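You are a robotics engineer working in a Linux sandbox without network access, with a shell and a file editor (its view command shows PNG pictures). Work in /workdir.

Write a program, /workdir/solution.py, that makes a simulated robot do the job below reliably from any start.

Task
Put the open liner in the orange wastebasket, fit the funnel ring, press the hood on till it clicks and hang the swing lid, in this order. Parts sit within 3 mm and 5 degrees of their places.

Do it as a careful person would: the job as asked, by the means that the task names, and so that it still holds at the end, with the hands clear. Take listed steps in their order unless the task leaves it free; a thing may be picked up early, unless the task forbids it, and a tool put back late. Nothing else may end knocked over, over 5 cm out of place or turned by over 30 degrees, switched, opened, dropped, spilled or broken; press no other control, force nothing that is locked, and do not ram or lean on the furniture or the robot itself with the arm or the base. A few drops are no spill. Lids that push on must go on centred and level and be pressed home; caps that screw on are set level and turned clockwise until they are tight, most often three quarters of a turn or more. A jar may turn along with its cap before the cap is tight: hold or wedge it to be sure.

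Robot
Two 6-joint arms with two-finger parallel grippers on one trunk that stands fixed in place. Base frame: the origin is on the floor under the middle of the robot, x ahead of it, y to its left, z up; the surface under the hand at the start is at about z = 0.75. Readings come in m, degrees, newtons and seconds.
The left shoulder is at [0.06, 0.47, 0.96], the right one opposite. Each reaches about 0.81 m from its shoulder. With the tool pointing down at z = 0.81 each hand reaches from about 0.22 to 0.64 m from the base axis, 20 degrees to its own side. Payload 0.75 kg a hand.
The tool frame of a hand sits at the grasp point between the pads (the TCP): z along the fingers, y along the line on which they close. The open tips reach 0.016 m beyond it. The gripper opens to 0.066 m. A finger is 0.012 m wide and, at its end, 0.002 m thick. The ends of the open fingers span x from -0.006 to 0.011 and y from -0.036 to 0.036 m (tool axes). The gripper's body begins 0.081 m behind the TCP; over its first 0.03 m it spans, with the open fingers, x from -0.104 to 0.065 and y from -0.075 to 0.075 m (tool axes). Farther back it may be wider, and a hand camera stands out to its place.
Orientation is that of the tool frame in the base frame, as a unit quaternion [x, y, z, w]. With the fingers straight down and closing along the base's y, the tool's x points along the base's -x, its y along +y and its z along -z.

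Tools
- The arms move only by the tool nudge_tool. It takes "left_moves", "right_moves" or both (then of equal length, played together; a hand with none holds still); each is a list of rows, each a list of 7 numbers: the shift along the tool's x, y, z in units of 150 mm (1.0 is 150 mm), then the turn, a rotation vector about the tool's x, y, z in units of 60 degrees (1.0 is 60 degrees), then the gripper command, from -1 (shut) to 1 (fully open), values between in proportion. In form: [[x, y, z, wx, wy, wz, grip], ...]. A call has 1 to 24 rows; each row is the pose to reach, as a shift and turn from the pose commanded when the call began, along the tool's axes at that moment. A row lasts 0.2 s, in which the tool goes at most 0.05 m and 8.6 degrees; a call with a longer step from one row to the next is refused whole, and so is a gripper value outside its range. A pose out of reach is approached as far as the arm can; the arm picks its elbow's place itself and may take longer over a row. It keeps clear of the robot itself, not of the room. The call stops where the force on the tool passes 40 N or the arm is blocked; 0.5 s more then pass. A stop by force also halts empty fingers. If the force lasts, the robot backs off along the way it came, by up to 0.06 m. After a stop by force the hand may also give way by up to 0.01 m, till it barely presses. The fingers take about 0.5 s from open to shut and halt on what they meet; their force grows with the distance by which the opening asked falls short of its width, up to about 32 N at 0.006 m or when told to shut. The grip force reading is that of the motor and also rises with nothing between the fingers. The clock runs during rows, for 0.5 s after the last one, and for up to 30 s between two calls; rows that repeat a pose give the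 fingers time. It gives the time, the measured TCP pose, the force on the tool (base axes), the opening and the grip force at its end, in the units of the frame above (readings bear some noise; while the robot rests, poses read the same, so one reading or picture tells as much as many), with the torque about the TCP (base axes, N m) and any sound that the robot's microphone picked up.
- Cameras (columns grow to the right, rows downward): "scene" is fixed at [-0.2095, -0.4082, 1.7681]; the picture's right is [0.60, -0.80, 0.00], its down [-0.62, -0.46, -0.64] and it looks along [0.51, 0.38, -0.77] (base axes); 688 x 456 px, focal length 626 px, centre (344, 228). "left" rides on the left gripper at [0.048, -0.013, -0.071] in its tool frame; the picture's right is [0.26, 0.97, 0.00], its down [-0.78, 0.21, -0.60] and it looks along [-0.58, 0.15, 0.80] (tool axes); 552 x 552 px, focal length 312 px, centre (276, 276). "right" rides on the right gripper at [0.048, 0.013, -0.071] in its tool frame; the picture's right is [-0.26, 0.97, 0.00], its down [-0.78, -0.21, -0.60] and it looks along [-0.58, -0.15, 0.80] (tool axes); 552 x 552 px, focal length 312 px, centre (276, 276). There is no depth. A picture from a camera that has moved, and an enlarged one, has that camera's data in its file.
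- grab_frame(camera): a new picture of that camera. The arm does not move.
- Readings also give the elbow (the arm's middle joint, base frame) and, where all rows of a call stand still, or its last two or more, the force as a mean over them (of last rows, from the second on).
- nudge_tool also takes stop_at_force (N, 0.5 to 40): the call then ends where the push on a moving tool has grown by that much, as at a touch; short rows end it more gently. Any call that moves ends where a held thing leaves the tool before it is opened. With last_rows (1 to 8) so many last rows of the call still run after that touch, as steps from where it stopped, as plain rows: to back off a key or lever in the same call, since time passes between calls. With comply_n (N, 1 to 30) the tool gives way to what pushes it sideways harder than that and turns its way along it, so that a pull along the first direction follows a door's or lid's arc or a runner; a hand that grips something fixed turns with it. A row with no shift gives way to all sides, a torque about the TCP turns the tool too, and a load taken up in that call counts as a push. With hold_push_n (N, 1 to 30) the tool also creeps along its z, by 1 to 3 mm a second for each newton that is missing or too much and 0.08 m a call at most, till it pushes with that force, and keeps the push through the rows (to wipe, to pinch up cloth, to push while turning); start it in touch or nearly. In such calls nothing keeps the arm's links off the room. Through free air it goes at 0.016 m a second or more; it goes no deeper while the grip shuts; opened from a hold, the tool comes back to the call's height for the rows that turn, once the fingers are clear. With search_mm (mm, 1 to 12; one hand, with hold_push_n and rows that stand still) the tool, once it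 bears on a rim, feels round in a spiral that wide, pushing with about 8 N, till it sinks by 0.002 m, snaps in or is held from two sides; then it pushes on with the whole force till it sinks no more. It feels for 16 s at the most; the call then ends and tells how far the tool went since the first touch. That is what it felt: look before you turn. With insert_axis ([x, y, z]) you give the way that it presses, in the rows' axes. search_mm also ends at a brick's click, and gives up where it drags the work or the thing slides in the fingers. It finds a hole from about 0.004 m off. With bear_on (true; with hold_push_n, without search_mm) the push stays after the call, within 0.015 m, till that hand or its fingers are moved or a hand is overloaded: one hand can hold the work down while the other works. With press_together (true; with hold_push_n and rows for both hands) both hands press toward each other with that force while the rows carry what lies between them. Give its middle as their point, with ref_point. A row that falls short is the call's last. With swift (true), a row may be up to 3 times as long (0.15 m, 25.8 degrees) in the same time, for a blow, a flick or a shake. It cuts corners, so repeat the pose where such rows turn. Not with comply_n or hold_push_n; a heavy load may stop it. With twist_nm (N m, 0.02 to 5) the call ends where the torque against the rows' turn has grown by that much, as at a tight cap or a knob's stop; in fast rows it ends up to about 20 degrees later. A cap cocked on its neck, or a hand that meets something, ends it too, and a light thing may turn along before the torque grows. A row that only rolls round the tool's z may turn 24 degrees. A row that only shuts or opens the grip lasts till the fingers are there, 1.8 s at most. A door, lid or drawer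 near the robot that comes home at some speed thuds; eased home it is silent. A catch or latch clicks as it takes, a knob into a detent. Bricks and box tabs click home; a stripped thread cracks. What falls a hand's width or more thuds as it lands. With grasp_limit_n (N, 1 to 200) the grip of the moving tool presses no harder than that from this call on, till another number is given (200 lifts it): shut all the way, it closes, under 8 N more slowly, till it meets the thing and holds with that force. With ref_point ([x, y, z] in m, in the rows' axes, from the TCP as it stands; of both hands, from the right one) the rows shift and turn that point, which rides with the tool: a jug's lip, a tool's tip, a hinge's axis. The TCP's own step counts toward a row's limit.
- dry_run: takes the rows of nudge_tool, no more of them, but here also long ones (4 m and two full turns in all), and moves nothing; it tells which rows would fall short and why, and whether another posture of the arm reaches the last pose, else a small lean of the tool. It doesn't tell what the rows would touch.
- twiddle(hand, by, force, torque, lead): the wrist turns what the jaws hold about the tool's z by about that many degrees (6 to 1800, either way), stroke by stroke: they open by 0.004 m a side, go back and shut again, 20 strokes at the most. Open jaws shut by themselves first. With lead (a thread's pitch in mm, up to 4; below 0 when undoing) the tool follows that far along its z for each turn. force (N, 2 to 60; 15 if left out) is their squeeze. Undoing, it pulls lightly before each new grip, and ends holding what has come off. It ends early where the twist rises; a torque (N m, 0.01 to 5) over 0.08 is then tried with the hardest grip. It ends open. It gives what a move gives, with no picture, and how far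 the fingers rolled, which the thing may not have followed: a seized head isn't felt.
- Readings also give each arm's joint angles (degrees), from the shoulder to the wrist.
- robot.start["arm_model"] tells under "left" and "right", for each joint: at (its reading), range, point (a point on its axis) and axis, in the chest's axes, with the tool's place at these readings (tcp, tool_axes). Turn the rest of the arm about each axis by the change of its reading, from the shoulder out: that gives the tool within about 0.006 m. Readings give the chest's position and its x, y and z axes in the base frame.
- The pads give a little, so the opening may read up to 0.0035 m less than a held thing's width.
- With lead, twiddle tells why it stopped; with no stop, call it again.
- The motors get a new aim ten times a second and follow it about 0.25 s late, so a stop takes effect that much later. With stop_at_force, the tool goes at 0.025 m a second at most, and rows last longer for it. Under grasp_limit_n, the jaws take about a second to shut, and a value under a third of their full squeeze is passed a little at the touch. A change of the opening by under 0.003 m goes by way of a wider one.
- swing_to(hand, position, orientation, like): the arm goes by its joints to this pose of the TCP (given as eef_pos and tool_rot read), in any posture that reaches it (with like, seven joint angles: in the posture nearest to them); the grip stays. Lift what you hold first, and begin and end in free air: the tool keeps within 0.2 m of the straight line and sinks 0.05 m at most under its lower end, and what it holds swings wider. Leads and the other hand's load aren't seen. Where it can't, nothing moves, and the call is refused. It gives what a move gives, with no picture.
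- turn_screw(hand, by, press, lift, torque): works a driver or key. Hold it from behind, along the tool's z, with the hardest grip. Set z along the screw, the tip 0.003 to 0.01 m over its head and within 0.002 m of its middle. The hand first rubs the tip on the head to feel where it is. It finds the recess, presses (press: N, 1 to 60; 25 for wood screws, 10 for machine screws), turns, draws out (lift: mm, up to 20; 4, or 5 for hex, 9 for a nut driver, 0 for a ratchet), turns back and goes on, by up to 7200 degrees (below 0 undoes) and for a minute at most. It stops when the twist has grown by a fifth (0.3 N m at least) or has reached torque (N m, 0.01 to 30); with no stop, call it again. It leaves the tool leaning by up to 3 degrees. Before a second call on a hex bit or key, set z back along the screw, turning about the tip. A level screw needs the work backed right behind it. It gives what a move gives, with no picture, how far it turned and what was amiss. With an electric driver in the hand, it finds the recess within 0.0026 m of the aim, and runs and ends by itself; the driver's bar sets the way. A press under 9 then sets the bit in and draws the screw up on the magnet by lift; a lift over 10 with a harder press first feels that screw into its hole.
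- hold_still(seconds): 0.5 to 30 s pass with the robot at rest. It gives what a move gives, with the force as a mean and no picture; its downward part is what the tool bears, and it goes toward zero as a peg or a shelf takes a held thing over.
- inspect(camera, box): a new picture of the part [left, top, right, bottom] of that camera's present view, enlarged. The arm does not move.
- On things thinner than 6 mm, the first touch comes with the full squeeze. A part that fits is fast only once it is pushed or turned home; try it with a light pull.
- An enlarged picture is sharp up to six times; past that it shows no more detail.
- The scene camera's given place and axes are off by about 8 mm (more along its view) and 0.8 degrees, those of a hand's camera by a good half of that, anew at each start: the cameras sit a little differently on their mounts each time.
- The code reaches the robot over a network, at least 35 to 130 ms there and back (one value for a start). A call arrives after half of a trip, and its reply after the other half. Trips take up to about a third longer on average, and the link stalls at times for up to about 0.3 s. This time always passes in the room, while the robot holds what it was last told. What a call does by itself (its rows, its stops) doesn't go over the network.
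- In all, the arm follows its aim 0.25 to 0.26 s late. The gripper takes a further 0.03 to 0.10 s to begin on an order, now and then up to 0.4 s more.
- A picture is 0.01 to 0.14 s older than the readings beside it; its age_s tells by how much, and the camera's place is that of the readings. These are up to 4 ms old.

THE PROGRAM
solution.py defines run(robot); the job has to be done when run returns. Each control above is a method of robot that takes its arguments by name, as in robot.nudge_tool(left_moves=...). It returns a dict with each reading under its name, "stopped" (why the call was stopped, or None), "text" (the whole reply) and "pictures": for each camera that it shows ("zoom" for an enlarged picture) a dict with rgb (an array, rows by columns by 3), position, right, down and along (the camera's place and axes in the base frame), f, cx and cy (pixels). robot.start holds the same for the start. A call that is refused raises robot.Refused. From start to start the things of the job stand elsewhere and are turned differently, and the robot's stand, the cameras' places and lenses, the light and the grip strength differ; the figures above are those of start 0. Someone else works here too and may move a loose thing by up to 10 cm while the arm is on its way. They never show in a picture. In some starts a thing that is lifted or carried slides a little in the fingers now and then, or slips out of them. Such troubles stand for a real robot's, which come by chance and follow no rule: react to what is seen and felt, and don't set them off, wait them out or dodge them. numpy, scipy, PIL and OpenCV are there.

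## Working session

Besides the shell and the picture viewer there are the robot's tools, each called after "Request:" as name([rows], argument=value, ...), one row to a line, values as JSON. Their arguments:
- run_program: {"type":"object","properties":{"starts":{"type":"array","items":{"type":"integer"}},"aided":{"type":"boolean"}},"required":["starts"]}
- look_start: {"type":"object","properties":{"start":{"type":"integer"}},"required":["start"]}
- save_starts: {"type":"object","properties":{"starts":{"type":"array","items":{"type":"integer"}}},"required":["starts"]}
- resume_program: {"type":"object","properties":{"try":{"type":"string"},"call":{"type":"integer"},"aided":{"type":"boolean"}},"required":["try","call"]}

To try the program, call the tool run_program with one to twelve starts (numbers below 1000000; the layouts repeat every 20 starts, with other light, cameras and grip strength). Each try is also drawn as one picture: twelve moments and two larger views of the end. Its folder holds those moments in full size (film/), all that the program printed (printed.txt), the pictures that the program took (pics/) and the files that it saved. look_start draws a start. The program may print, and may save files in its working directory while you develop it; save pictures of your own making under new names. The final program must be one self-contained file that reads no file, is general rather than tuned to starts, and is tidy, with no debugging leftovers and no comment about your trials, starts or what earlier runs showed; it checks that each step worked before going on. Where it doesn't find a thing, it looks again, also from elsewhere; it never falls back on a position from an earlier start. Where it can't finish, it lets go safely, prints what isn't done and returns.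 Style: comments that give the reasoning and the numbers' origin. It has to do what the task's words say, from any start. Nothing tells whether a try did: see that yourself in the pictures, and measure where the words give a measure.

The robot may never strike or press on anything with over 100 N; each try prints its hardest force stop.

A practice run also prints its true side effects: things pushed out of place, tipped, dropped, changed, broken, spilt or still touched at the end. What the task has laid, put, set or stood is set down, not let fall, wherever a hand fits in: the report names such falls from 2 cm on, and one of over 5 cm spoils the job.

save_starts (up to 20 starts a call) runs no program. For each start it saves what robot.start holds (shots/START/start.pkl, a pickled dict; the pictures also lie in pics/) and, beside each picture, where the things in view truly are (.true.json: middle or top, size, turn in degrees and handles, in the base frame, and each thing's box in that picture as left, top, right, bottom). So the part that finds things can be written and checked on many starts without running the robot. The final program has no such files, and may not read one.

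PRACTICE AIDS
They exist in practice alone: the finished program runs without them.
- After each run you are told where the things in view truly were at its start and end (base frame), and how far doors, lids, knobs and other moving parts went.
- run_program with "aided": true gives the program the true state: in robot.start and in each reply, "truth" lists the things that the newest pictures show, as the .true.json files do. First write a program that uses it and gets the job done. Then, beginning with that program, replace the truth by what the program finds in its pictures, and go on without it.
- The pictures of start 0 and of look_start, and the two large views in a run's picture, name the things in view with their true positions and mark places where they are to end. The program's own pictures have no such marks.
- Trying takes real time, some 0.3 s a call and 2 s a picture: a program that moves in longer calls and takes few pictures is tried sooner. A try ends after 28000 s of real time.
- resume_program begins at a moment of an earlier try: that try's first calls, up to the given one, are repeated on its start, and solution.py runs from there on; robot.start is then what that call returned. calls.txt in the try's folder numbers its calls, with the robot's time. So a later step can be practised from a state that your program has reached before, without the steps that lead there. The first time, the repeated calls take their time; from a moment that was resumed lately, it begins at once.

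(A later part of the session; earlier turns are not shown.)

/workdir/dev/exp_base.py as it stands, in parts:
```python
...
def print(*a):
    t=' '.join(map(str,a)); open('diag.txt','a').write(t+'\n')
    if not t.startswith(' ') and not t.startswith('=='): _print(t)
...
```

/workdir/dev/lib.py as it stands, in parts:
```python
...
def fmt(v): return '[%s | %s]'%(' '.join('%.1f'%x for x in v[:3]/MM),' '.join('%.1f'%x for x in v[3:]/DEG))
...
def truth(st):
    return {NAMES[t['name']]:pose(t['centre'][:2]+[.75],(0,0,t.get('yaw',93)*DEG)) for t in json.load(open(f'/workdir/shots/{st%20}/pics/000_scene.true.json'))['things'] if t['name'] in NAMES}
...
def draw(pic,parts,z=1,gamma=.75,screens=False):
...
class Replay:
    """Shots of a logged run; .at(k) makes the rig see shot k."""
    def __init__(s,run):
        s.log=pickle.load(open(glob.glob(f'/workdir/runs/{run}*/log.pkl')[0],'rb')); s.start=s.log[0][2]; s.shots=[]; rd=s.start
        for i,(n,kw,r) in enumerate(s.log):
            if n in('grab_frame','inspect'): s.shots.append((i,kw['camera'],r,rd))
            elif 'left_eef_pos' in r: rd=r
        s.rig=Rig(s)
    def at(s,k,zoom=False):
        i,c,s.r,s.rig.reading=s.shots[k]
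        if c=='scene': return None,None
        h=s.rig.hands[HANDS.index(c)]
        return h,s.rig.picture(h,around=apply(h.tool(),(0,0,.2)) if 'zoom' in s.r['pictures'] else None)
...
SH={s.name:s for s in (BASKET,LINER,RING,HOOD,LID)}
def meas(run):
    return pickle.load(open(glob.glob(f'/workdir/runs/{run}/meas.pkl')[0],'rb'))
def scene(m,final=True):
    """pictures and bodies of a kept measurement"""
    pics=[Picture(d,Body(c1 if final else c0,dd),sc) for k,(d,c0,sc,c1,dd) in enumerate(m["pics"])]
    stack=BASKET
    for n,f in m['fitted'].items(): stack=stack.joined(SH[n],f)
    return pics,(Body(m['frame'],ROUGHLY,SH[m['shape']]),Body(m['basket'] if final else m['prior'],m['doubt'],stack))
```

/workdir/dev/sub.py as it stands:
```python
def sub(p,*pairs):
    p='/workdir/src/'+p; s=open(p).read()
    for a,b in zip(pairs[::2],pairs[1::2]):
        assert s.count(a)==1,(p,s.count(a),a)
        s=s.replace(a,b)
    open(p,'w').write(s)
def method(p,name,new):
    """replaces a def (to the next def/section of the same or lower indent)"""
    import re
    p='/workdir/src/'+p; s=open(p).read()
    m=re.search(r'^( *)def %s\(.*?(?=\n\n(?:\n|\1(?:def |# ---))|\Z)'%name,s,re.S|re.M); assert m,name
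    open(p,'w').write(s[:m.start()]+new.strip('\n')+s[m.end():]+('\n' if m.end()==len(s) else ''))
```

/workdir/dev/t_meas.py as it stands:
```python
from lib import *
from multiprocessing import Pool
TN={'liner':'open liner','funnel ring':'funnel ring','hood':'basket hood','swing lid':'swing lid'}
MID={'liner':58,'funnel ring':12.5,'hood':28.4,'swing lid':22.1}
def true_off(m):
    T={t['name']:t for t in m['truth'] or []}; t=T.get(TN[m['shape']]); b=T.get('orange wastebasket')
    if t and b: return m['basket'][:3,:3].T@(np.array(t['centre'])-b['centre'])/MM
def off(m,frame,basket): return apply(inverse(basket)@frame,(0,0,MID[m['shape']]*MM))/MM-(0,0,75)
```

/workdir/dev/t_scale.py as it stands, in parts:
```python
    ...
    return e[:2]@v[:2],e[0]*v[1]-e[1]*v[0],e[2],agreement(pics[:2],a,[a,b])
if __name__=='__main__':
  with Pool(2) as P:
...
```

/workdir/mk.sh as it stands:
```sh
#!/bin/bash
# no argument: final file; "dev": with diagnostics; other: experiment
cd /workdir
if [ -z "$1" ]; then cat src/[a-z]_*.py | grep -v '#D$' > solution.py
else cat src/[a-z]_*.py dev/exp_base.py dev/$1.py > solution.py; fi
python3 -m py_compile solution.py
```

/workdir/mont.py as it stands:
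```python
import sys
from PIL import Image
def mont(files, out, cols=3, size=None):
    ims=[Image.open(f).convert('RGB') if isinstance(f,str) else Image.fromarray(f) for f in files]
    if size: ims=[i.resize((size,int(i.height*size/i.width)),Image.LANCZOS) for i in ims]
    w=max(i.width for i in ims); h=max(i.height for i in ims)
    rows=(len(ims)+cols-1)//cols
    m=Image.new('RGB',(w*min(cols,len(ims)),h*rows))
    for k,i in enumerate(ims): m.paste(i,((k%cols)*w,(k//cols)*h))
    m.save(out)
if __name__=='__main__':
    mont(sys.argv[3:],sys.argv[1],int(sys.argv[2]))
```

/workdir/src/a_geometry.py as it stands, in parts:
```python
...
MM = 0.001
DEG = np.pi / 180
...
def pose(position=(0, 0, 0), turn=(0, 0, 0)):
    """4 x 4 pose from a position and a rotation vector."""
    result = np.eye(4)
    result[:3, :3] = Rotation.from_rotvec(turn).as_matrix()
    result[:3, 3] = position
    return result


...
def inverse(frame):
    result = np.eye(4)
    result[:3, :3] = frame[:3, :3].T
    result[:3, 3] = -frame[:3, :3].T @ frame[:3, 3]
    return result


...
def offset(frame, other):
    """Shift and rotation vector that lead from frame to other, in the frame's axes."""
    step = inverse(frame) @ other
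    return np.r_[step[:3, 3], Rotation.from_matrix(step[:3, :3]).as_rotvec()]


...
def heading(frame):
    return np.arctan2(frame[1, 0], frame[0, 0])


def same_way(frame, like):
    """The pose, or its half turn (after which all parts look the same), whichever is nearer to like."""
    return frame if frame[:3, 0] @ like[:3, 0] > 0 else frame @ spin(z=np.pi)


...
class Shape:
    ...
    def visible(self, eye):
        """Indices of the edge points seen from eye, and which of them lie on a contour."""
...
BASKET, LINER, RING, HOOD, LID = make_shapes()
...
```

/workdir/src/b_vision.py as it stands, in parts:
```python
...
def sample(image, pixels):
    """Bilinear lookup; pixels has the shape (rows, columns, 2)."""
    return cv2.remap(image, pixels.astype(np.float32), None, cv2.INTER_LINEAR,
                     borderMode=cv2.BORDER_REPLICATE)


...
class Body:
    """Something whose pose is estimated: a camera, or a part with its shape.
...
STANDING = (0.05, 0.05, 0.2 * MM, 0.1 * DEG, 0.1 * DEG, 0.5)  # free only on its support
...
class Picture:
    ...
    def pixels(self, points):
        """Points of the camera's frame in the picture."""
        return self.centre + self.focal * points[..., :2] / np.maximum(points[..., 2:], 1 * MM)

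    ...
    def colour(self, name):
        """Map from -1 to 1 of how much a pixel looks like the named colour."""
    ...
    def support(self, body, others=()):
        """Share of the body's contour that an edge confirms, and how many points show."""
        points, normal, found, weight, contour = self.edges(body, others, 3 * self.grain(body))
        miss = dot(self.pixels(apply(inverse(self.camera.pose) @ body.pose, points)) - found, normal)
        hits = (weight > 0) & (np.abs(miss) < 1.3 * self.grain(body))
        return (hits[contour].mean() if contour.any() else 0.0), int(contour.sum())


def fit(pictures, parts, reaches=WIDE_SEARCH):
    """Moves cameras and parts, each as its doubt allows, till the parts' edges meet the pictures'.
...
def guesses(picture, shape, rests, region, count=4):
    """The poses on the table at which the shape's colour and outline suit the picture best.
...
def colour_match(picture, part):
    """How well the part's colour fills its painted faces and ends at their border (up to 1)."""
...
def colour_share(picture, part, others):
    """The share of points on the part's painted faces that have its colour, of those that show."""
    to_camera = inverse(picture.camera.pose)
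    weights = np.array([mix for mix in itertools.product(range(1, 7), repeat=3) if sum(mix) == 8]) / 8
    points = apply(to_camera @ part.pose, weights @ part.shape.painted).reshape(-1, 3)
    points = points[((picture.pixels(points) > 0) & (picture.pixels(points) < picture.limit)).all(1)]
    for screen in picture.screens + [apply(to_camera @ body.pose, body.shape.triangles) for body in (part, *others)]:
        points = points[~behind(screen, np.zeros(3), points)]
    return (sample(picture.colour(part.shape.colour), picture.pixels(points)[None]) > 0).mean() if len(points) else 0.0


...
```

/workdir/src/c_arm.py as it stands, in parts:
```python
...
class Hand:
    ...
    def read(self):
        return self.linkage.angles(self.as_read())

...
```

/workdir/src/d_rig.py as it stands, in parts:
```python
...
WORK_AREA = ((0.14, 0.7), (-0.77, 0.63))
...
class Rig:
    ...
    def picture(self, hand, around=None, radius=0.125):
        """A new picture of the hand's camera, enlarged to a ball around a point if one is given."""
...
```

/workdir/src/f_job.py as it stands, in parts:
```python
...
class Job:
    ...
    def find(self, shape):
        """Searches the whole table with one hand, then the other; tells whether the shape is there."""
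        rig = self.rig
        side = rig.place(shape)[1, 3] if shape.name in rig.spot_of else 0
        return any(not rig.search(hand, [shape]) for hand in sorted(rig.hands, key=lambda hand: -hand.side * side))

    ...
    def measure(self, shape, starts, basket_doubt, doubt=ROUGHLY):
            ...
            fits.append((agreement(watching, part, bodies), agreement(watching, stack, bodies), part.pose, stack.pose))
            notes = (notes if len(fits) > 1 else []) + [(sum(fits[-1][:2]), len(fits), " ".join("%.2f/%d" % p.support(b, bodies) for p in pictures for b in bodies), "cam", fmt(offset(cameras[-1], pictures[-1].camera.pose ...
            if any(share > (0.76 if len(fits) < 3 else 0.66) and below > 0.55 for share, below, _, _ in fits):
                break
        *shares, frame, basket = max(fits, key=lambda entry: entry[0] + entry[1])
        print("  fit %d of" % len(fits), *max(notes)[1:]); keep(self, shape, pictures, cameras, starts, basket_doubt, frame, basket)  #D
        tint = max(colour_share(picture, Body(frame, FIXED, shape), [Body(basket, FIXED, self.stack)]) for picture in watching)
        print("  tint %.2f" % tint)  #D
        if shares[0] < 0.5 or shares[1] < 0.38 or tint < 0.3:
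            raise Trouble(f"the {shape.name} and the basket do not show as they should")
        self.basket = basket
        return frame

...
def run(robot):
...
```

View /workdir/v/see.png

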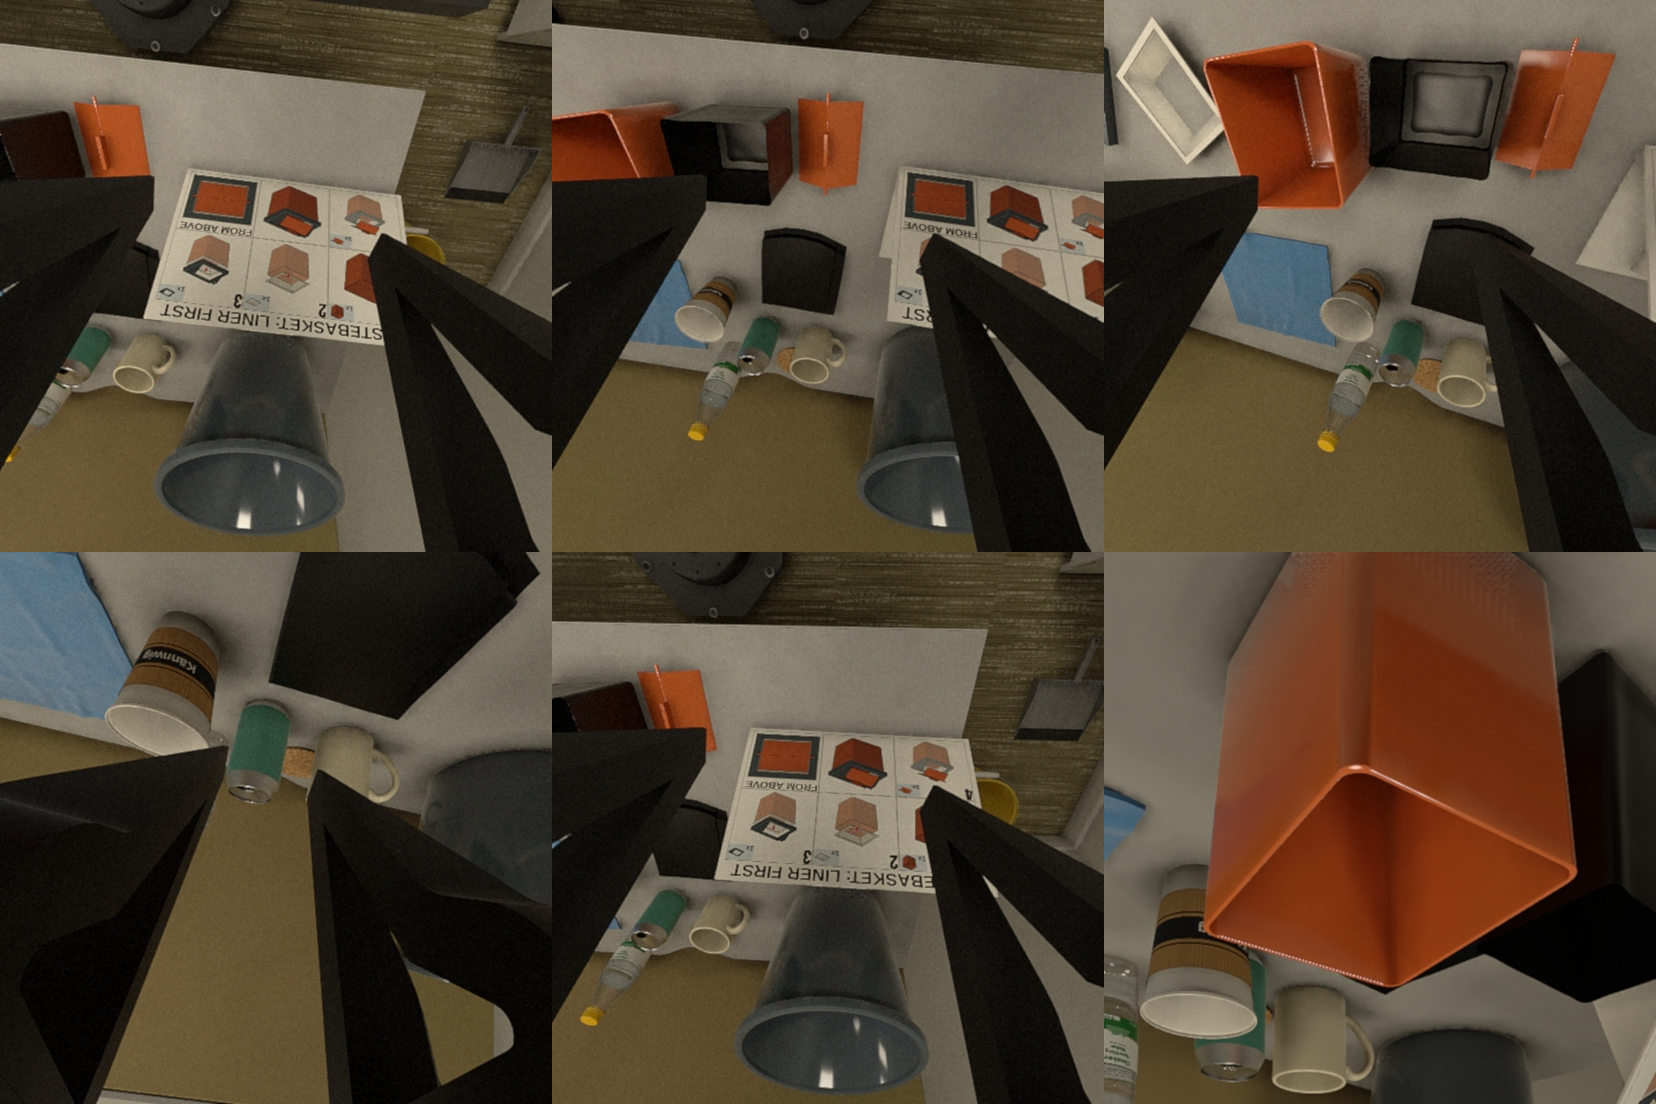

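```bash
cd /workdir/dev; cat > t_113.py <<'E'
from lib import *
R=Replay('026_start113')
ims=[]
for k in (0,1,2,9,15,21):
    h,p=R.at(k); camera=p.camera.pose; print('shot',k); best=(0,)
    for g in guesses(p,LINER,[np.eye(4)],WORK_AREA):
        p.camera.pose,part=camera,Body(g,STANDING,LINER)
        fit([p],[part]); s,c=p.support(part); col=colour_match(p,part)
        print('  ',(part.pose[:2,3]/MM).round(),round(heading(part.pose)/DEG),'sup %.2f/%d col %.2f'%(s,c,col),fmt(offset(camera,p.camera.pose)))
        if s+col>best[0]: best=(s+col,draw(p,[part]))
    ims.append(best[1])
mont(ims,'/workdir/v/see.png',3)
E
python3 t_113.py
```

```text
shot 0
   [651. 357.] 68 sup 0.29/289 col 0.31 [1.6 -2.7 13.5 | 7.1 -0.8 -1.8]
   [701. 354.] 150 sup 0.28/289 col 0.21 [0.8 1.2 0.6 | -0.7 -1.3 -1.5]
   [342. 697.] 84 sup 0.63/264 col 0.25 [-1.8 1.1 -0.5 | 3.0 3.8 2.9]
   [637. 380.] 78 sup 0.32/260 col 0.32 [2.8 -4.8 19.9 | 8.0 0.9 -1.4]
shot 1
   [563. 125.] 83 sup 0.54/289 col 0.73 [-0.3 2.6 -5.2 | -2.1 -1.2 -0.8]
   [533. 113.] 37 sup 0.30/289 col 0.50 [1.5 -3.4 5.6 | 1.1 -0.9 -1.3]
   [364.  44.] 89 sup 0.92/262 col 0.57 [-0.2 3.1 -4.5 | -0.3 -0.3 -0.3]
   [485. 145.] -4 sup 0.41/289 col 0.48 [7.6 -30.1 41.3 | -1.3 -1.2 -0.8]
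shot 2
   [371.  50.] 89 sup 0.86/258 col 0.45 [-1.7 3.1 -4.5 | 0.5 -0.6 -0.6]
   [615. 116.] 83 sup 0.68/168 col 0.90 [-7.2 13.1 -19.4 | -3.4 0.3 1.9]
   [543. 119.] 172 sup 0.57/230 col 0.47 [4.9 -14.4 18.1 | -2.6 1.8 2.7]
   [384. -13.] 1 sup 0.40/258 col 0.43 [-2.2 6.1 -8.9 | 0.6 -0.6 -0.8]
shot 9
   [660. 155.] 153 sup 0.54/193 col 0.59 [-0.2 5.4 -11.5 | -10.0 4.2 5.8]
   [639. 157.] 63 sup 0.61/172 col 0.86 [1.4 3.5 -9.1 | -11.1 4.3 5.3]
   [614. 357.] 68 sup 0.35/289 col 0.36 [3.6 -2.6 18.8 | 8.8 -3.5 -3.9]
   [676. 354.] 153 sup 0.36/289 col 0.32 [1.0 -2.2 10.0 | 5.9 -0.3 -1.0]
shot 15
   [661. 152.] 152 sup 0.56/192 col 0.59 [-0.1 6.0 -12.3 | -10.2 4.1 5.8]
   [779. 316.] 148 sup 0.28/289 col 0.33 [0.6 2.3 -6.2 | -2.2 -4.0 -3.8]
   [619. 357.] 68 sup 0.37/289 col 0.35 [3.6 -2.9 18.1 | 8.3 -3.0 -3.7]
   [663. 142.] 63 sup 0.61/174 col 0.88 [1.8 2.9 -10.2 | -12.4 3.8 5.1]
shot 21
   [717. 313.] 160 sup 0.38/289 col 0.34 [1.6 1.3 -1.2 | 1.2 -4.8 -4.7]
   [623. 369.] 71 sup 0.38/289 col 0.31 [1.7 -4.9 22.2 | 8.1 -0.5 -1.2]
   [699. 414.] 119 sup 0.33/289 col 0.30 [-1.0 1.0 0.1 | 1.4 1.9 1.9]
   [691. 413.] 52 sup 0.34/289 col 0.30 [-0.8 -0.5 2.8 | 1.0 2.7 2.4]
```

View /workdir/v/see.png

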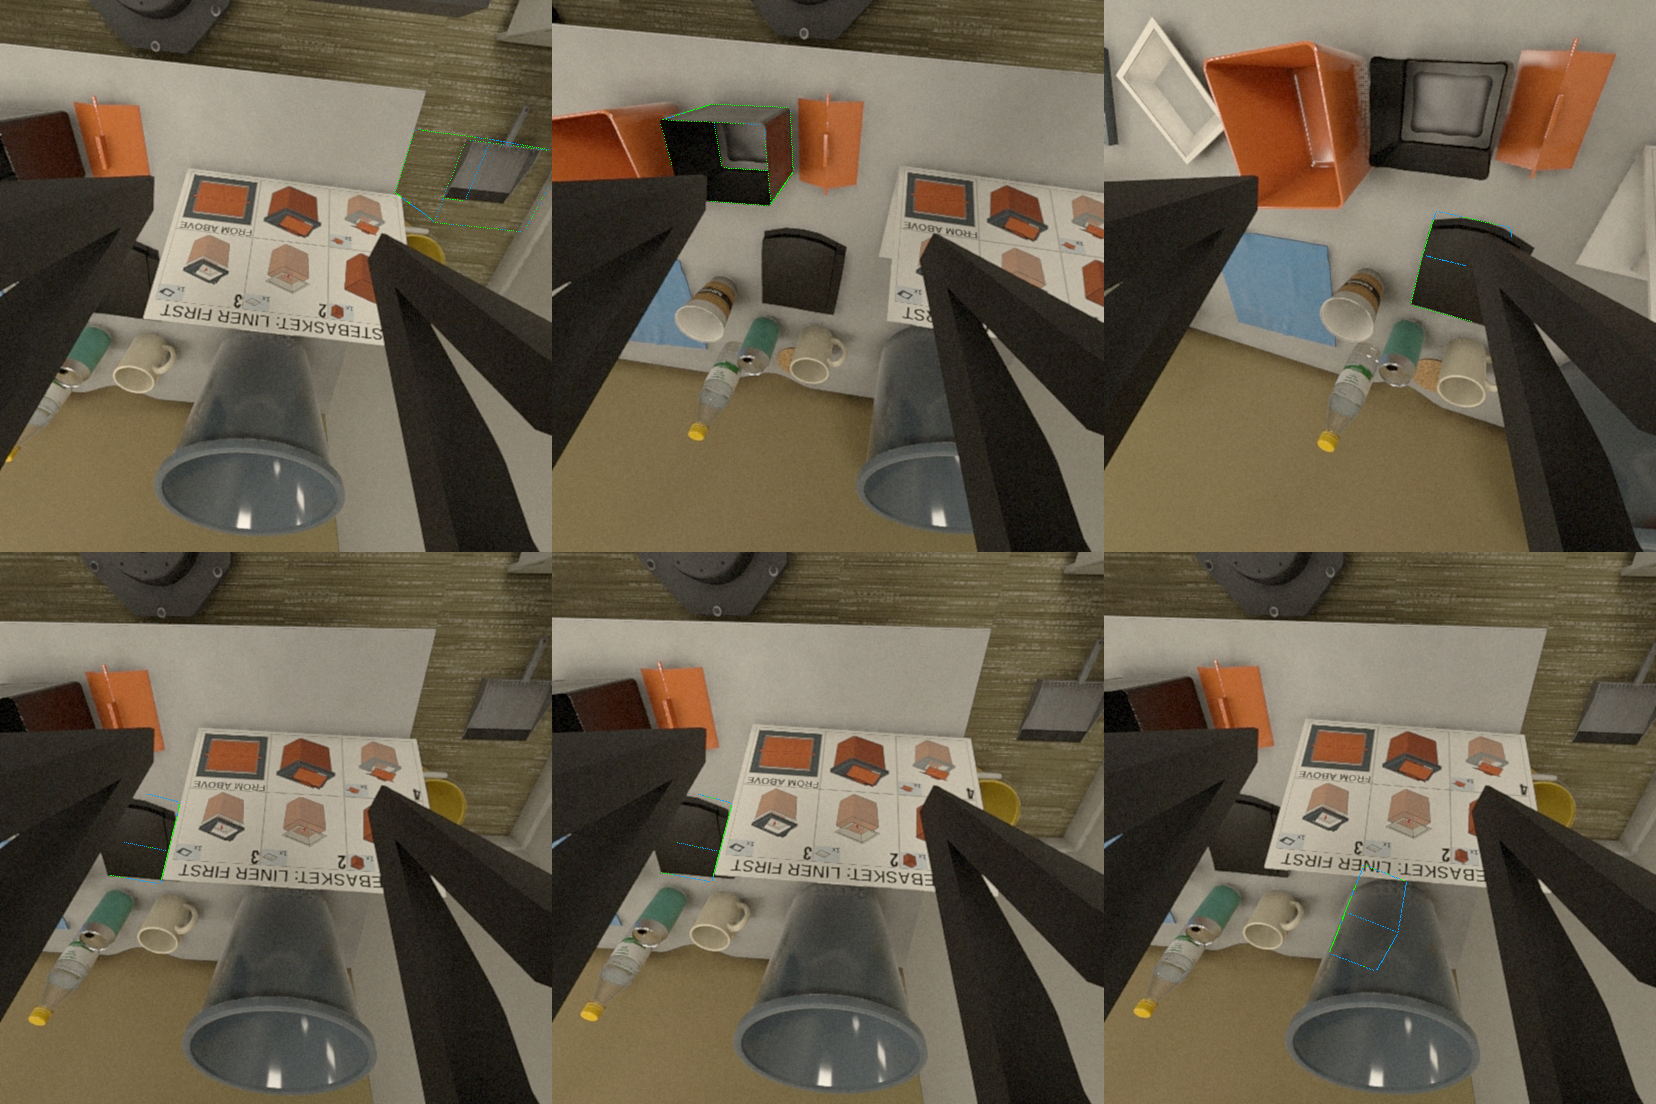

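```bash
cd /workdir/dev; cat > t_cand.py <<'E'
from lib import *
import os,re
from multiprocessing import Pool
def job(run):
    st=int(run.split('start')[1]); T=truth(st); out=[]
    try: R=Replay(run)
    except Exception as e: return out
    if len(R.shots)<6 or R.start['time_s']>1: return out
    for k in range(6):
        h,p=R.at(k)
        if h is None or 'zoom' in R.r['pictures'] or p.camera.pose[2,3]<1.1: continue
        camera=p.camera.pose
        for S in ((BASKET,LINER,LID) if h.name=='left' else (BASKET,RING,HOOD)):
            for g in guesses(p,S,[np.eye(4)],WORK_AREA):
                p.camera.pose,part=camera,Body(g,STANDING,S)
                fit([p],[part]); s,c=p.support(part); col=colour_match(p,part)
                idx,con=S.visible((inverse(part.pose)@p.camera.pose)[:3,3])
                d=offset(T[S],same_way(part.pose,T[S])); ok=np.hypot(*d[:2])<.05 and abs(d[5])<12*DEG
                out.append((run,k,S.name,ok,s,c,con.sum(),col,offset(camera,p.camera.pose),np.hypot(*d[:2])))
            p.camera.pose=camera
    return out
if __name__=='__main__':
    runs={}
    for r in sorted(os.listdir('/workdir/runs'))[::-1]:
        if 'start' in r and os.path.exists(f'/workdir/runs/{r}/log.pkl') and int(r[:3])>=10: runs.setdefault(r.split('start')[1],[]).append(r)
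    todo=[]
    for st,rs in runs.items():
        for r in rs:
            if open(f'/workdir/runs/{r}/diag.txt').read(200).find('resumed')<0 if os.path.exists(f'/workdir/runs/{r}/diag.txt') else False: todo.append(r); break
    print(todo)
    with Pool(2) as P: out=sum(P.map(job,todo,1),[])
    pickle.dump(out,open('cand.pkl','wb'))
E
time OMP_NUM_THREADS=1 python3 t_cand.py; cat > t_cand2.py <<'E'
from lib import *
out=pickle.load(open('cand.pkl','rb'))
for n in SH:
    print('==',n)
    tr=[o for o in out if o[2]==n and o[3] and o[4]>.62 and o[7]>.3]
    fa=[o for o in out if o[2]==n and not o[3] and o[4]>.55 and o[7]>.25]
    print(' true',len(tr),'sup',np.percentile([o[4] for o in tr],[0,10,25,50]).round(2),'share',np.percentile([o[4]*o[5]/o[6] for o in tr],[0,10,25,50]).round(2),'col',np.percentile([o[7] for o in tr],[0,10,50]).round(2),'shift',np.percentile([np.linalg.norm(o[8][:3])/MM for o in tr],[50,90,100]).round(0))
    for o in sorted(fa,key=lambda o:-o[4])[:8]: print('  false',o[0],o[1],'%.2f/%d/%d share %.2f col %.2f'%(o[4],o[5],o[6],o[4]*o[5]/o[6],o[7]),fmt(o[8]),'%.0f'%(o[9]/MM))
E
python3 t_cand2.py
```

```text
['026_start119', '026_start118', '026_start115', '026_start113', '024_start112', '024_start107', '024_start100', '021_start9', '021_start7', '021_start12', '021_start0', '020_start6', '020_start3', '016_start1', '015_start2', '015_start16', '015_start11', '014_start8', '014_start5']
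== wastebasket
 true 71 sup [0.63 0.77 0.83 0.89] share [0.26 0.48 0.66 0.75] col [0.61 0.73 0.86] shift [ 4. 12. 22.]
  false 024_start112 3 0.91/106/353 share 0.27 col 0.92 [0.4 4.5 -6.6 | -0.9 -3.0 -2.2] 9
  false 026_start119 3 0.88/102/322 share 0.28 col 0.91 [-0.2 1.4 -2.6 | -0.8 -1.4 -0.9] 35
  false 021_start12 3 0.87/90/353 share 0.22 col 0.85 [-0.0 6.9 -10.8 | 1.8 -1.9 -0.6] 14
  false 024_start112 1 0.85/151/313 share 0.41 col 0.91 [-0.5 1.0 -1.8 | -1.3 1.2 1.2] 28
  false 026_start119 5 0.84/109/176 share 0.52 col 0.71 [-15.1 -19.5 35.9 | 3.7 1.3 2.1] 41
  false 021_start7 3 0.84/95/353 share 0.23 col 0.71 [0.2 8.5 -13.7 | 1.1 -0.6 -0.3] 14
  false 026_start118 4 0.80/216/353 share 0.49 col 0.84 [-1.9 -9.9 20.3 | 4.8 -2.5 -0.6] 58
  false 024_start100 2 0.79/309/309 share 0.79 col 0.37 [1.4 -3.1 4.5 | -0.7 0.2 0.4] 25
== liner
 true 30 sup [0.81 0.88 0.9  0.92] share [0.34 0.72 0.82 0.88] col [0.44 0.45 0.61] shift [ 6. 11. 14.]
  false 026_start115 0 0.86/99/260 share 0.33 col 0.44 [2.3 -3.4 7.5 | 4.6 -1.8 -2.0] 32
  false 024_start107 0 0.82/176/289 share 0.50 col 0.42 [-2.6 -1.1 -0.6 | -2.7 6.9 7.1] 314
  false 026_start115 2 0.81/244/249 share 0.79 col 0.31 [6.1 -12.3 17.8 | -0.4 -0.8 -0.6] 8
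  false 024_start107 2 0.79/154/287 share 0.43 col 0.64 [1.7 -0.2 11.4 | 9.0 4.2 -0.6] 127
  false 014_start8 2 0.76/129/287 share 0.34 col 0.89 [-1.2 8.2 -8.2 | 11.7 -9.9 -11.9] 122
  false 026_start119 0 0.75/136/289 share 0.35 col 0.60 [1.0 -2.9 2.2 | -2.1 -0.6 0.0] 52
  false 014_start5 1 0.72/267/287 share 0.67 col 0.65 [-0.4 3.1 -3.2 | 2.6 0.3 -0.4] 31
  false 026_start119 2 0.71/238/287 share 0.59 col 0.79 [4.2 -1.2 9.4 | 10.0 -0.1 -3.2] 115
== funnel ring
 true 57 sup [0.65 0.92 0.94 0.96] share [0.51 0.62 0.75 0.94] col [0.43 0.63 0.69] shift [ 3.  4. 24.]
  false 016_start1 3 0.84/250/449 share 0.47 col 0.69 [-2.7 2.6 -5.3 | 0.2 8.3 5.9] 77
  false 014_start5 4 0.81/320/450 share 0.57 col 0.66 [0.9 3.9 -8.2 | -7.3 5.6 3.8] 97
  false 014_start5 4 0.81/320/450 share 0.57 col 0.66 [0.5 3.5 -9.5 | -7.3 5.2 4.1] 93
  false 021_start7 4 0.76/347/450 share 0.58 col 0.43 [4.3 16.1 -23.0 | -6.2 1.0 0.1] 54
  false 026_start113 4 0.75/450/450 share 0.75 col 0.43 [1.7 7.9 -10.6 | -5.1 5.8 4.0] 54
  false 026_start118 3 0.73/365/450 share 0.59 col 0.32 [0.8 8.6 -14.7 | -4.9 -1.9 -2.6] 36
  false 024_start107 4 0.71/326/450 share 0.52 col 0.35 [2.7 10.9 -18.0 | -6.3 2.7 2.1] 57
  false 026_start118 3 0.71/364/450 share 0.58 col 0.32 [0.4 9.4 -13.9 | -5.1 -2.3 -2.4] 42
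== hood
 true 31 sup [0.66 0.7  0.73 0.77] share [0.32 0.53 0.63 0.72] col [0.43 0.5  0.56] shift [2. 5. 7.]
  false 026_start119 4 0.59/222/505 share 0.26 col 0.28 [0.2 1.3 -3.9 | -3.7 0.4 0.8] 32
  false 015_start2 0 0.55/478/485 share 0.54 col 0.31 [-0.8 -1.1 -0.2 | -3.4 1.3 1.1] 45
== swing lid
 true 45 sup [0.7  0.81 0.84 0.87] share [0.41 0.57 0.76 0.84] col [0.9  0.91 0.93] shift [3. 7. 8.]
  false 021_start0 2 0.58/200/200 share 0.58 col 0.65 [-4.3 7.5 -12.1 | -7.3 -1.9 1.8] 525
real	2m25.882s
user	4m36.844s
sys	0m5.935s
```

```bash
cd /workdir/dev; cat > t_cand2.py <<'E'
from lib import *
out=pickle.load(open('cand.pkl','rb'))
G={}
for o in out: G.setdefault(o[:3],[]).append(o)
def ev(name,acc,rank,show=False):
    res={n:[0,0] for n in SH}; per={}
    for key,L in G.items():
        per.setdefault((key[0],key[2]),0)
        L=[o for o in L if acc(o)]
        if L:
            o=max(L,key=rank); res[key[2]][0 if o[3] else 1]+=1; per[(key[0],key[2])]+=o[3]
            if show and not o[3]: print('    false',o[:3],'%.2f/%d/%d col %.2f'%(o[4],o[5],o[6],o[7]),fmt(o[8]),'%.0f'%(o[9]/MM))
    print(name,res,'never',[k for k,v in per.items() if v==0])
rot=lambda o:np.linalg.norm(o[8][3:])/DEG
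ev('old',lambda o:o[4]>.68 and o[7]>.35 and o[5]>=150,lambda o:o[4]+o[7],True)
for sh,r in ((.5,7),(.5,8),(.55,7)):
    ev('new %s %s'%(sh,r),lambda o:o[4]>.68 and o[7]>.35 and o[4]*o[5]>sh*o[6] and rot(o)<r,lambda o:o[4]+o[7]/4,True)
print(np.percentile([rot(o) for o in out if o[3] and o[4]>.8 and o[5]>200],[50,90,95,99,100]))
E
python3 t_cand2.py
```

```text
    false ('026_start119', 2, 'liner') 0.70/244/287 col 0.89 [-16.7 23.4 -47.4 | 8.6 -1.5 -3.7] 111
    false ('026_start115', 1, 'wastebasket') 0.75/163/354 col 0.83 [0.4 4.4 -7.2 | -1.7 -1.8 -1.0] 3
    false ('024_start112', 1, 'wastebasket') 0.85/151/313 col 0.91 [-0.5 1.0 -1.8 | -1.3 1.2 1.2] 28
    false ('024_start107', 0, 'liner') 0.82/176/289 col 0.42 [-2.6 -1.1 -0.6 | -2.7 6.9 7.1] 314
    false ('024_start107', 2, 'liner') 0.79/154/287 col 0.64 [1.7 -0.2 11.4 | 9.0 4.2 -0.6] 127
    false ('016_start1', 4, 'wastebasket') 0.71/212/313 col 0.79 [0.1 -24.0 36.5 | 1.3 -2.0 -1.5] 67
old {'wastebasket': [51, 3], 'liner': [26, 3], 'funnel ring': [39, 0], 'hood': [30, 0], 'swing lid': [29, 0]} never [('026_start119', 'liner')]
new 0.5 7 {'wastebasket': [53, 0], 'liner': [28, 0], 'funnel ring': [39, 0], 'hood': [27, 0], 'swing lid': [33, 0]} never []
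new 0.5 8 {'wastebasket': [53, 0], 'liner': [28, 0], 'funnel ring': [39, 0], 'hood': [27, 0], 'swing lid': [33, 0]} never []
new 0.55 7 {'wastebasket': [52, 0], 'liner': [28, 0], 'funnel ring': [37, 0], 'hood': [27, 0], 'swing lid': [33, 0]} never []
[2.12139294 3.50053437 4.36547356 5.5515695  7.44114901]
```

```bash
cd /workdir/dev; python3 - <<'E'
from sub import *
method('b_vision.py','recognise','''
def recognise(picture, shape, region, expected=(), rests=(np.eye(4),)):
    """The best fit of a shape that lies on the table within the region, or None.

    A thing of like colour, such as the flat spare bag, fits a piece of the contour only, or
    only if the camera is turned by more than the arm can err. The picture's camera is left at
    the pose that goes with the fit.
    """
    camera, best = picture.camera.pose, (0, None, picture.camera.pose)
    for guess in [*expected, *guesses(picture, shape, rests, region)]:
        picture.camera.pose, part = camera, Body(guess, STANDING, shape)
        fit([picture], [part])
        (support, count), colour = picture.support(part), colour_match(picture, part)
        whole = shape.visible((inverse(part.pose) @ picture.camera.pose)[:3, 3])[1].sum()
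        turn = np.linalg.norm(offset(camera, picture.camera.pose)[3:])
        if support > 0.68 and support * count > whole / 2 and colour > 0.35 and turn < 7.5 * DEG:
            best = max(best, (support + colour / 4, part, picture.camera.pose), key=lambda entry: entry[0])
    picture.camera.pose = best[2]
    return best[1]
''')
E
grep -n -A32 '^== hood' ../runs/026_start115/diag.txt | head -50 | cut -c1-190; grep -A18 '^== hood' ../runs/026_start119/diag.txt | head -26 | cut -c1-150; python3 -c "
from lib import *
print([(k,m['shape'],m['call']) for k,m in enumerate(meas('026_start115'))])"
```

```text
133:== hood ['r 61,0/0 l 0 t -69 c0'] 406.9
134-  relocate 0.92/567 [0.7 -3.6 0.0 | -0.0 -0.0 -0.4]
135-  seen left wastebasket 19 [0.0 -0.0 3.7 | 0.5 -0.0 -0.0]
136-  post [ 145. -285.  384.]
137-  relocate 0.82/574 [-2.4 -0.0 0.0 | -0.0 -0.0 0.2]
138-  relocate 0.82/574 [-2.1 -0.0 0.0 | -0.0 -0.0 0.2]
139-  relocate 0.82/574 [-2.8 -0.0 0.0 | -0.0 -0.0 0.3]
140-  seen left wastebasket 19 [0.3 0.4 2.9 | 0.1 -0.4 0.1]
141-  post [ -20. -376.  424.]
142-  @ 212 pick
143-  relocate 0.80/440 [-10.0 -1.2 0.0 | 0.0 -0.0 -0.2]
144-  relocate 0.79/440 [-9.9 -1.2 0.0 | 0.0 -0.0 -0.2]
145-  relocate 0.79/440 [-10.1 -1.2 0.0 | 0.0 -0.0 -0.2]
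146-  seen right hood 11 [-0.9 -0.4 4.7 | 0.7 -0.8 -0.0]
147-  confirm 0.89/310 [-0.9 0.0 -0.6 | 0.2 -0.2 -0.2]
148-  confirm 0.84/212 [-0.1 -0.3 -1.5 | 0.6 0.1 0.1]
149-  landed [-1.9 -0.4 -0.4 | -0.2 0.4 0.0]
150-  width 0.0046 33.4
151-  @ 229 insert
152-  fit 3 of 1 0.75/520 0.79/331 0.75/459 0.95/428 0.89/152 0.97/232 cam [-10.6 6.1 1.7 | 0.6 -0.3 -0.1] basket [0.2 -0.1 0.0 | -0.0 0.0 -0.0]
153-  tint 0.64
154-  in hand [12.6 -0.3 2.3 | -1.4 -0.6 -0.1] at [16.2 -3.7 57.1 | 0.1 -1.4 0.4] 0.0046
155-   TRUE hood [-15.8   5.3 145. ] yaw 1.0 tilt 1 0  basket [0.4, -0.1, 0.825] 166.0
156-  miss [28.2 -16.1 21.3 | 4.9 2.6 0.4]
157-  fit 3 of 3 0.64/403 0.73/314 0.73/519 0.83/310 0.61/153 0.80/156 cam [-3.4 4.7 2.6 | 0.7 -1.9 -0.7] basket [0.1 0.0 0.0 | 0.0 0.0 0.1]
158-  tint 0.29
159-Trouble: the hood and the basket do not show as they should.
160-  @ 243 take_stock
161-  @ 248 release
162-  seen right wastebasket 20 [0.0 0.0 0.9 | -1.1 0.7 0.0]
163-  @ 282 inspect
164-  fit 5 of 1 0.26/463 0.81/226 0.37/526 0.81/270 cam [-1.8 11.8 2.8 | 1.5 -0.8 -0.2] basket [-6.3 3.2 -0.1 | 0.3 -0.3 -0.7]
165-  tint 0.00
--
168:== hood ['r 61,0/0 l 0 t -69 c0'] 614.7
169-  relocate 0.71/581 [-13.4 2.4 0.0 | -0.0 -0.0 0.4]
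170-  relocate 0.37/570 [5.8 2.3 0.0 | 0.0 0.0 0.1]
171-  relocate 0.86/581 [-15.9 2.4 0.0 | -0.0 -0.0 -0.2]
172-  seen left wastebasket 21 [0.0 -0.0 2.6 | 0.3 0.1 -0.0]
173-  post [ 147. -284.  384.]
174-  relocate 0.80/556 [-1.0 0.1 0.0 | -0.0 -0.0 0.1]
175-  relocate 0.80/556 [-0.7 0.1 0.0 | -0.0 -0.0 0.1]
176-  relocate 0.80/556 [-1.3 0.1 0.0 | -0.0 -0.0 0.2]
177-  seen left wastebasket 21 [0.6 -0.4 1.1 | -0.2 -0.3 0.1]
178-  post [ -17. -376.  424.]
179-  @ 304 pick
180-  relocate 0.77/448 [-1.1 -4.5 0.0 | 0.0 0.0 -0.1]
181-  relocate 0.77/448 [-1.0 -4.5 0.0 | 0.0 0.0 -0.1]
182-  relocate 0.77/448 [-1.2 -4.5 0.0 | 0.0 0.0 -0.1]
183-  seen right hood 11 [-0.2 -1.8 3.8 | 0.5 -0.3 -0.1]
== hood ['r 61,0/0 l 0 t 136 c1'] 506.9
  relocate 0.88/613 [0.6 -4.0 0.0 | 0.0 -0.0 -0.3]
  seen left wastebasket 11 [0.0 0.0 2.8 | 0.4 0.3 0.0]
  post [204. 114. 393.]
  relocate 0.86/599 [-0.4 -1.9 0.0 | 0.0 -0.0 0.7]
  seen left wastebasket 11 [0.6 -0.0 1.6 | 0.3 -0.3 0.3]
  post [  4. 270. 349.]
  @ 271 pick
  relocate 0.76/385 [3.6 -2.0 0.0 | -0.0 -0.0 0.2]
  relocate 0.76/385 [3.7 -2.0 0.0 | -0.0 -0.0 0.2]
  relocate 0.76/385 [3.5 -2.1 0.0 | -0.0 -0.0 0.2]
  seen right hood 4 [1.4 -2.5 5.1 | -0.5 0.4 0.1]
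  confirm 0.08/224 [-1.9 -0.1 -0.4 | -0.0 -0.1 0.1]
  confirm 0.17/150 [-17.4 -0.7 -0.7 | -0.0 -0.1 7.4]
Trouble: the hood is not where it was.
  @ 277 take_stock
  seen right hood 12 [0.0 0.0 4.3 | -0.0 0.8 -0.0]
  seen right wastebasket 11 [0.0 0.7 -0.5 | 0.1 -0.2 -0.4]
== hood ['r 61,0/0 l 8 t 137 c1'] 567.9
  relocate 0.89/611 [1.6 -2.6 0.0 | 0.0 -0.0 -0.1]
  seen left wastebasket 11 [0.1 0.1 2.0 | 0.4 0.2 -0.1]
  post [203. 115. 393.]
  relocate 0.86/562 [-1.0 -1.9 0.0 | 0.0 -0.0 0.5]
  seen left wastebasket 11 [0.8 -0.5 1.1 | 0.2 -0.3 0.4]
  post [  2. 270. 349.]
  @ 295 pick
[(0, 'liner', 72), (1, 'liner', 78), (2, 'liner', 84), (3, 'liner', 95), (4, 'liner', 104), (5, 'liner', 113), (6, 'liner', 123), (7, 'funnel ring', 152), (8, 'funnel ring', 161), (9, 'funnel ring', 171), (10, 'funnel ring', 181), (11, 'funnel ring', 204), (12, 'hood', 236), (13, 'hood', 244), (14, 'hood', 291), (15, 'hood', 325), (16, 'hood', 336), (17, 'hood', 344), (18, 'hood', 354), (19, 'swing lid', 404), (20, 'swing lid', 415), (21, 'swing lid', 423), (22, 'swing lid', 431), (23, 'swing lid', 441), (24, 'swing lid', 449), (25, 'swing lid', 460)]
```

```bash
cd /workdir/dev; cat > t_tint2.py <<'E'
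from lib import *
m=meas('026_start115')[13]
pics,bodies=scene(m)
ims=[draw(p,bodies) for p in pics]+[np.repeat(np.uint8((p.colour('slate')+1)*127)[...,None],3,2) for p in pics]
mont(ims,'/workdir/v/see.png',3,size=480)
E
python3 t_tint2.py; grep -h 'tint' ../runs/026*/diag.txt ../runs/024*/diag.txt | awk '{print $2}' | sort -n | head -20 | tr '\n' ' '
```

```text
0.00 0.29 0.31 0.33 0.39 0.40 0.42 0.44 0.44 0.45 0.48 0.51 0.52 0.53 0.55 0.56 0.58 0.60 0.62 0.62 
```

View /workdir/v/see.png

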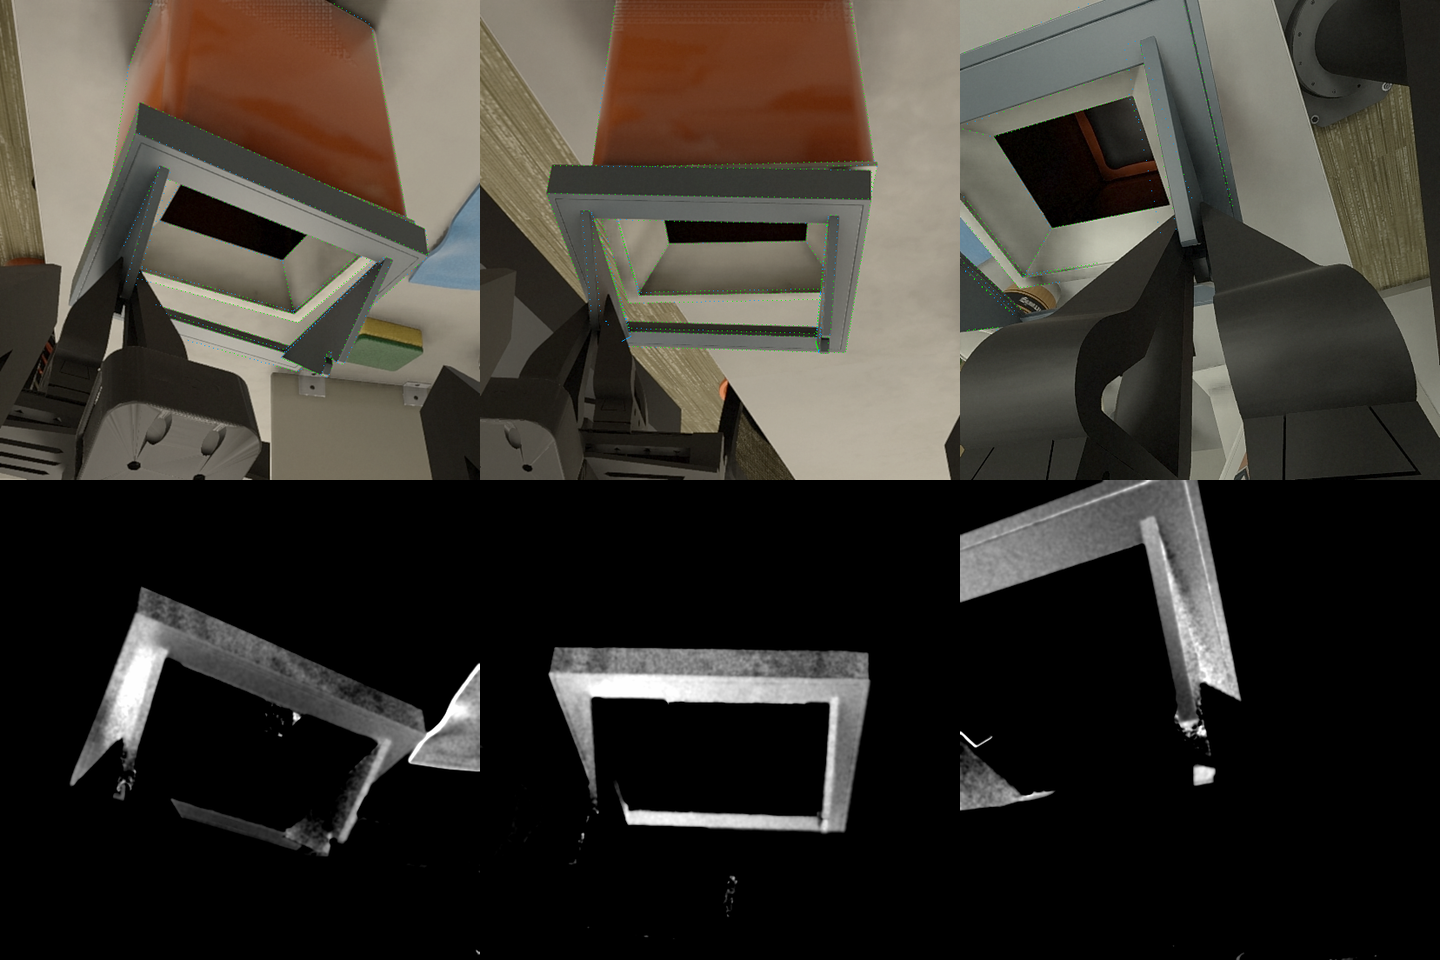

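```bash
cd /workdir/dev; cat t_tint.py; python3 - <<'E'
from sub import *
sub('b_vision.py',"""    return (sample(picture.colour(part.shape.colour), picture.pixels(points)[None]) > 0).mean() if len(points) else 0.0
""","""    if not len(points):
        return 0.0
    return (sample(picture.colour(part.shape.colour), picture.pixels(points)[None]) > -0.4).mean()
""")
E
timeout 500 python3 t_tint.py
```

```text
from t_meas import *
for r in sys.argv[1:]:
    out=[]
    for k,m in enumerate(meas(r)):
        pics,(a,b)=scene(m); out.append('%s%s %.2f'%(m['shape'][0],'h' if m['held'] else '',max(colour_share(p,a,[b]) for p in pics[:2])))
        nxt={'liner':RING,'funnel ring':HOOD,'hood':LID}.get(m['shape'])
        if nxt and not m['held']:
            st=Body(b.pose,FIXED,b.shape.joined(a.shape,inverse(b.pose)@a.pose)); n=Body(b.pose@shift(z=SEAT[nxt]),ROUGHLY,nxt); fit(pics[:2],[n,st])
            out[-1]+='(absent %.2f sup %.2f)'%(max(colour_share(p,n,[st]) for p in pics[:2]),agreement(pics[:2],n,[n,st]))
    print(r,' | '.join(out))
```

```bash
cd /workdir/dev; timeout 550 python3 t_tint.py 026_start115 026_start118 026_start119 024_start107 024_start100 2>&1 | cut -c1-900
```

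```text
026_start115 lh 0.98 | lh 0.92 | lh 0.92 | lh 1.00 | lh 1.00 | lh 1.00 | l 1.00(absent 0.09 sup 0.37) | fh 0.85 | fh 0.75 | fh 0.86 | f 0.99(absent 0.03 sup 0.29) | f 0.98(absent 0.02 sup 0.24) | hh 0.81 | hh 0.43 | h 0.00(absent 0.00 sup 0.27) | hh 0.81 | hh 0.48 | hh 0.46 | h 0.84(absent 0.00 sup 0.45) | sh 0.99 | sh 0.91 | sh 0.93 | sh 0.98 | sh 0.99 | sh 0.94 | s 0.97
026_start118 lh 1.00 | lh 1.00 | lh 1.00 | lh 1.00 | l 1.00(absent 0.00 sup 0.37) | fh 0.70 | fh 0.67 | fh 0.68 | f 0.75(absent 0.10 sup 0.25) | f 0.76(absent 0.14 sup 0.28) | hh 0.88 | hh 0.87 | hh 0.89 | h 0.92(absent 0.00 sup 0.51) | sh 0.99 | sh 0.96 | sh 0.96 | s 1.00
026_start119 lh 0.97 | lh 0.97 | lh 1.00 | lh 1.00 | l 1.00(absent 0.09 sup 0.34) | fh 0.85 | fh 0.81 | fh 0.84 | f 0.86(absent 0.14 sup 0.27) | f 0.89(absent 0.05 sup 0.28) | f 0.91(absent 0.14 sup 0.25) | f 0.92(absent 0.06 sup 0.31) | f 0.92(absent 0.11 sup 0.24) | hh 0.83 | hh 0.81 | hh 0.70 | h 0.67(absent 0.00 sup 0.41) | sh 1.00 | sh 1.00 | sh 1.00 | sh 1.00 | sh 1.00 | sh 0.98 | s 0.97
024_start107 lh 0.97 | lh 0.93 | lh 1.00 | l 1.00(absent 0.17 sup 0.41) | lh 0.99 | lh 1.00 | lh 1.00 | lh 1.00 | l 1.00(absent 0.14 sup 0.34) | fh 0.62 | fh 0.64 | fh 0.61 | fh 0.65 | f 0.88(absent 0.04 sup 0.32) | f 0.89(absent 0.09 sup 0.15) | hh 0.72 | hh 0.66 | hh 0.64 | hh 0.79 | hh 0.81 | hh 0.58 | h 0.69(absent 0.00 sup 0.35) | sh 1.00 | sh 1.00 | sh 1.00 | sh 0.96 | s 0.96
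024_start100 lh 0.91 | lh 0.98 | lh 1.00 | l 1.00(absent 0.02 sup 0.36) | lh 0.94 | lh 0.97 | lh 0.97 | lh 1.00 | l 1.00(absent 0.01 sup 0.38) | lh 0.96 | lh 0.97 | lh 1.00 | l 1.00(absent 0.07 sup 0.32)
```

```bash
cd /workdir; sed -i 's/or tint < 0.3:/or tint < 0.27:/' src/f_job.py; ./mk.sh dev; ls runs/023_start9; cat runs/023_start9/printed.txt | tail
```

```text
calls.txt
diag.txt
film
film.png
log.pkl
meas.pkl
pics
printed.txt
solution.py
states.pkl
resumed ('022_start9', 247) 0.10
Trouble: a move ended early (stopped in row 18 (left hand): the held thing left the tool; the commanded pose is now the measured one).
Trouble: the swing lid is not to be seen.
giving up the swing lid is not in place after 2 tries
cpu 37
```

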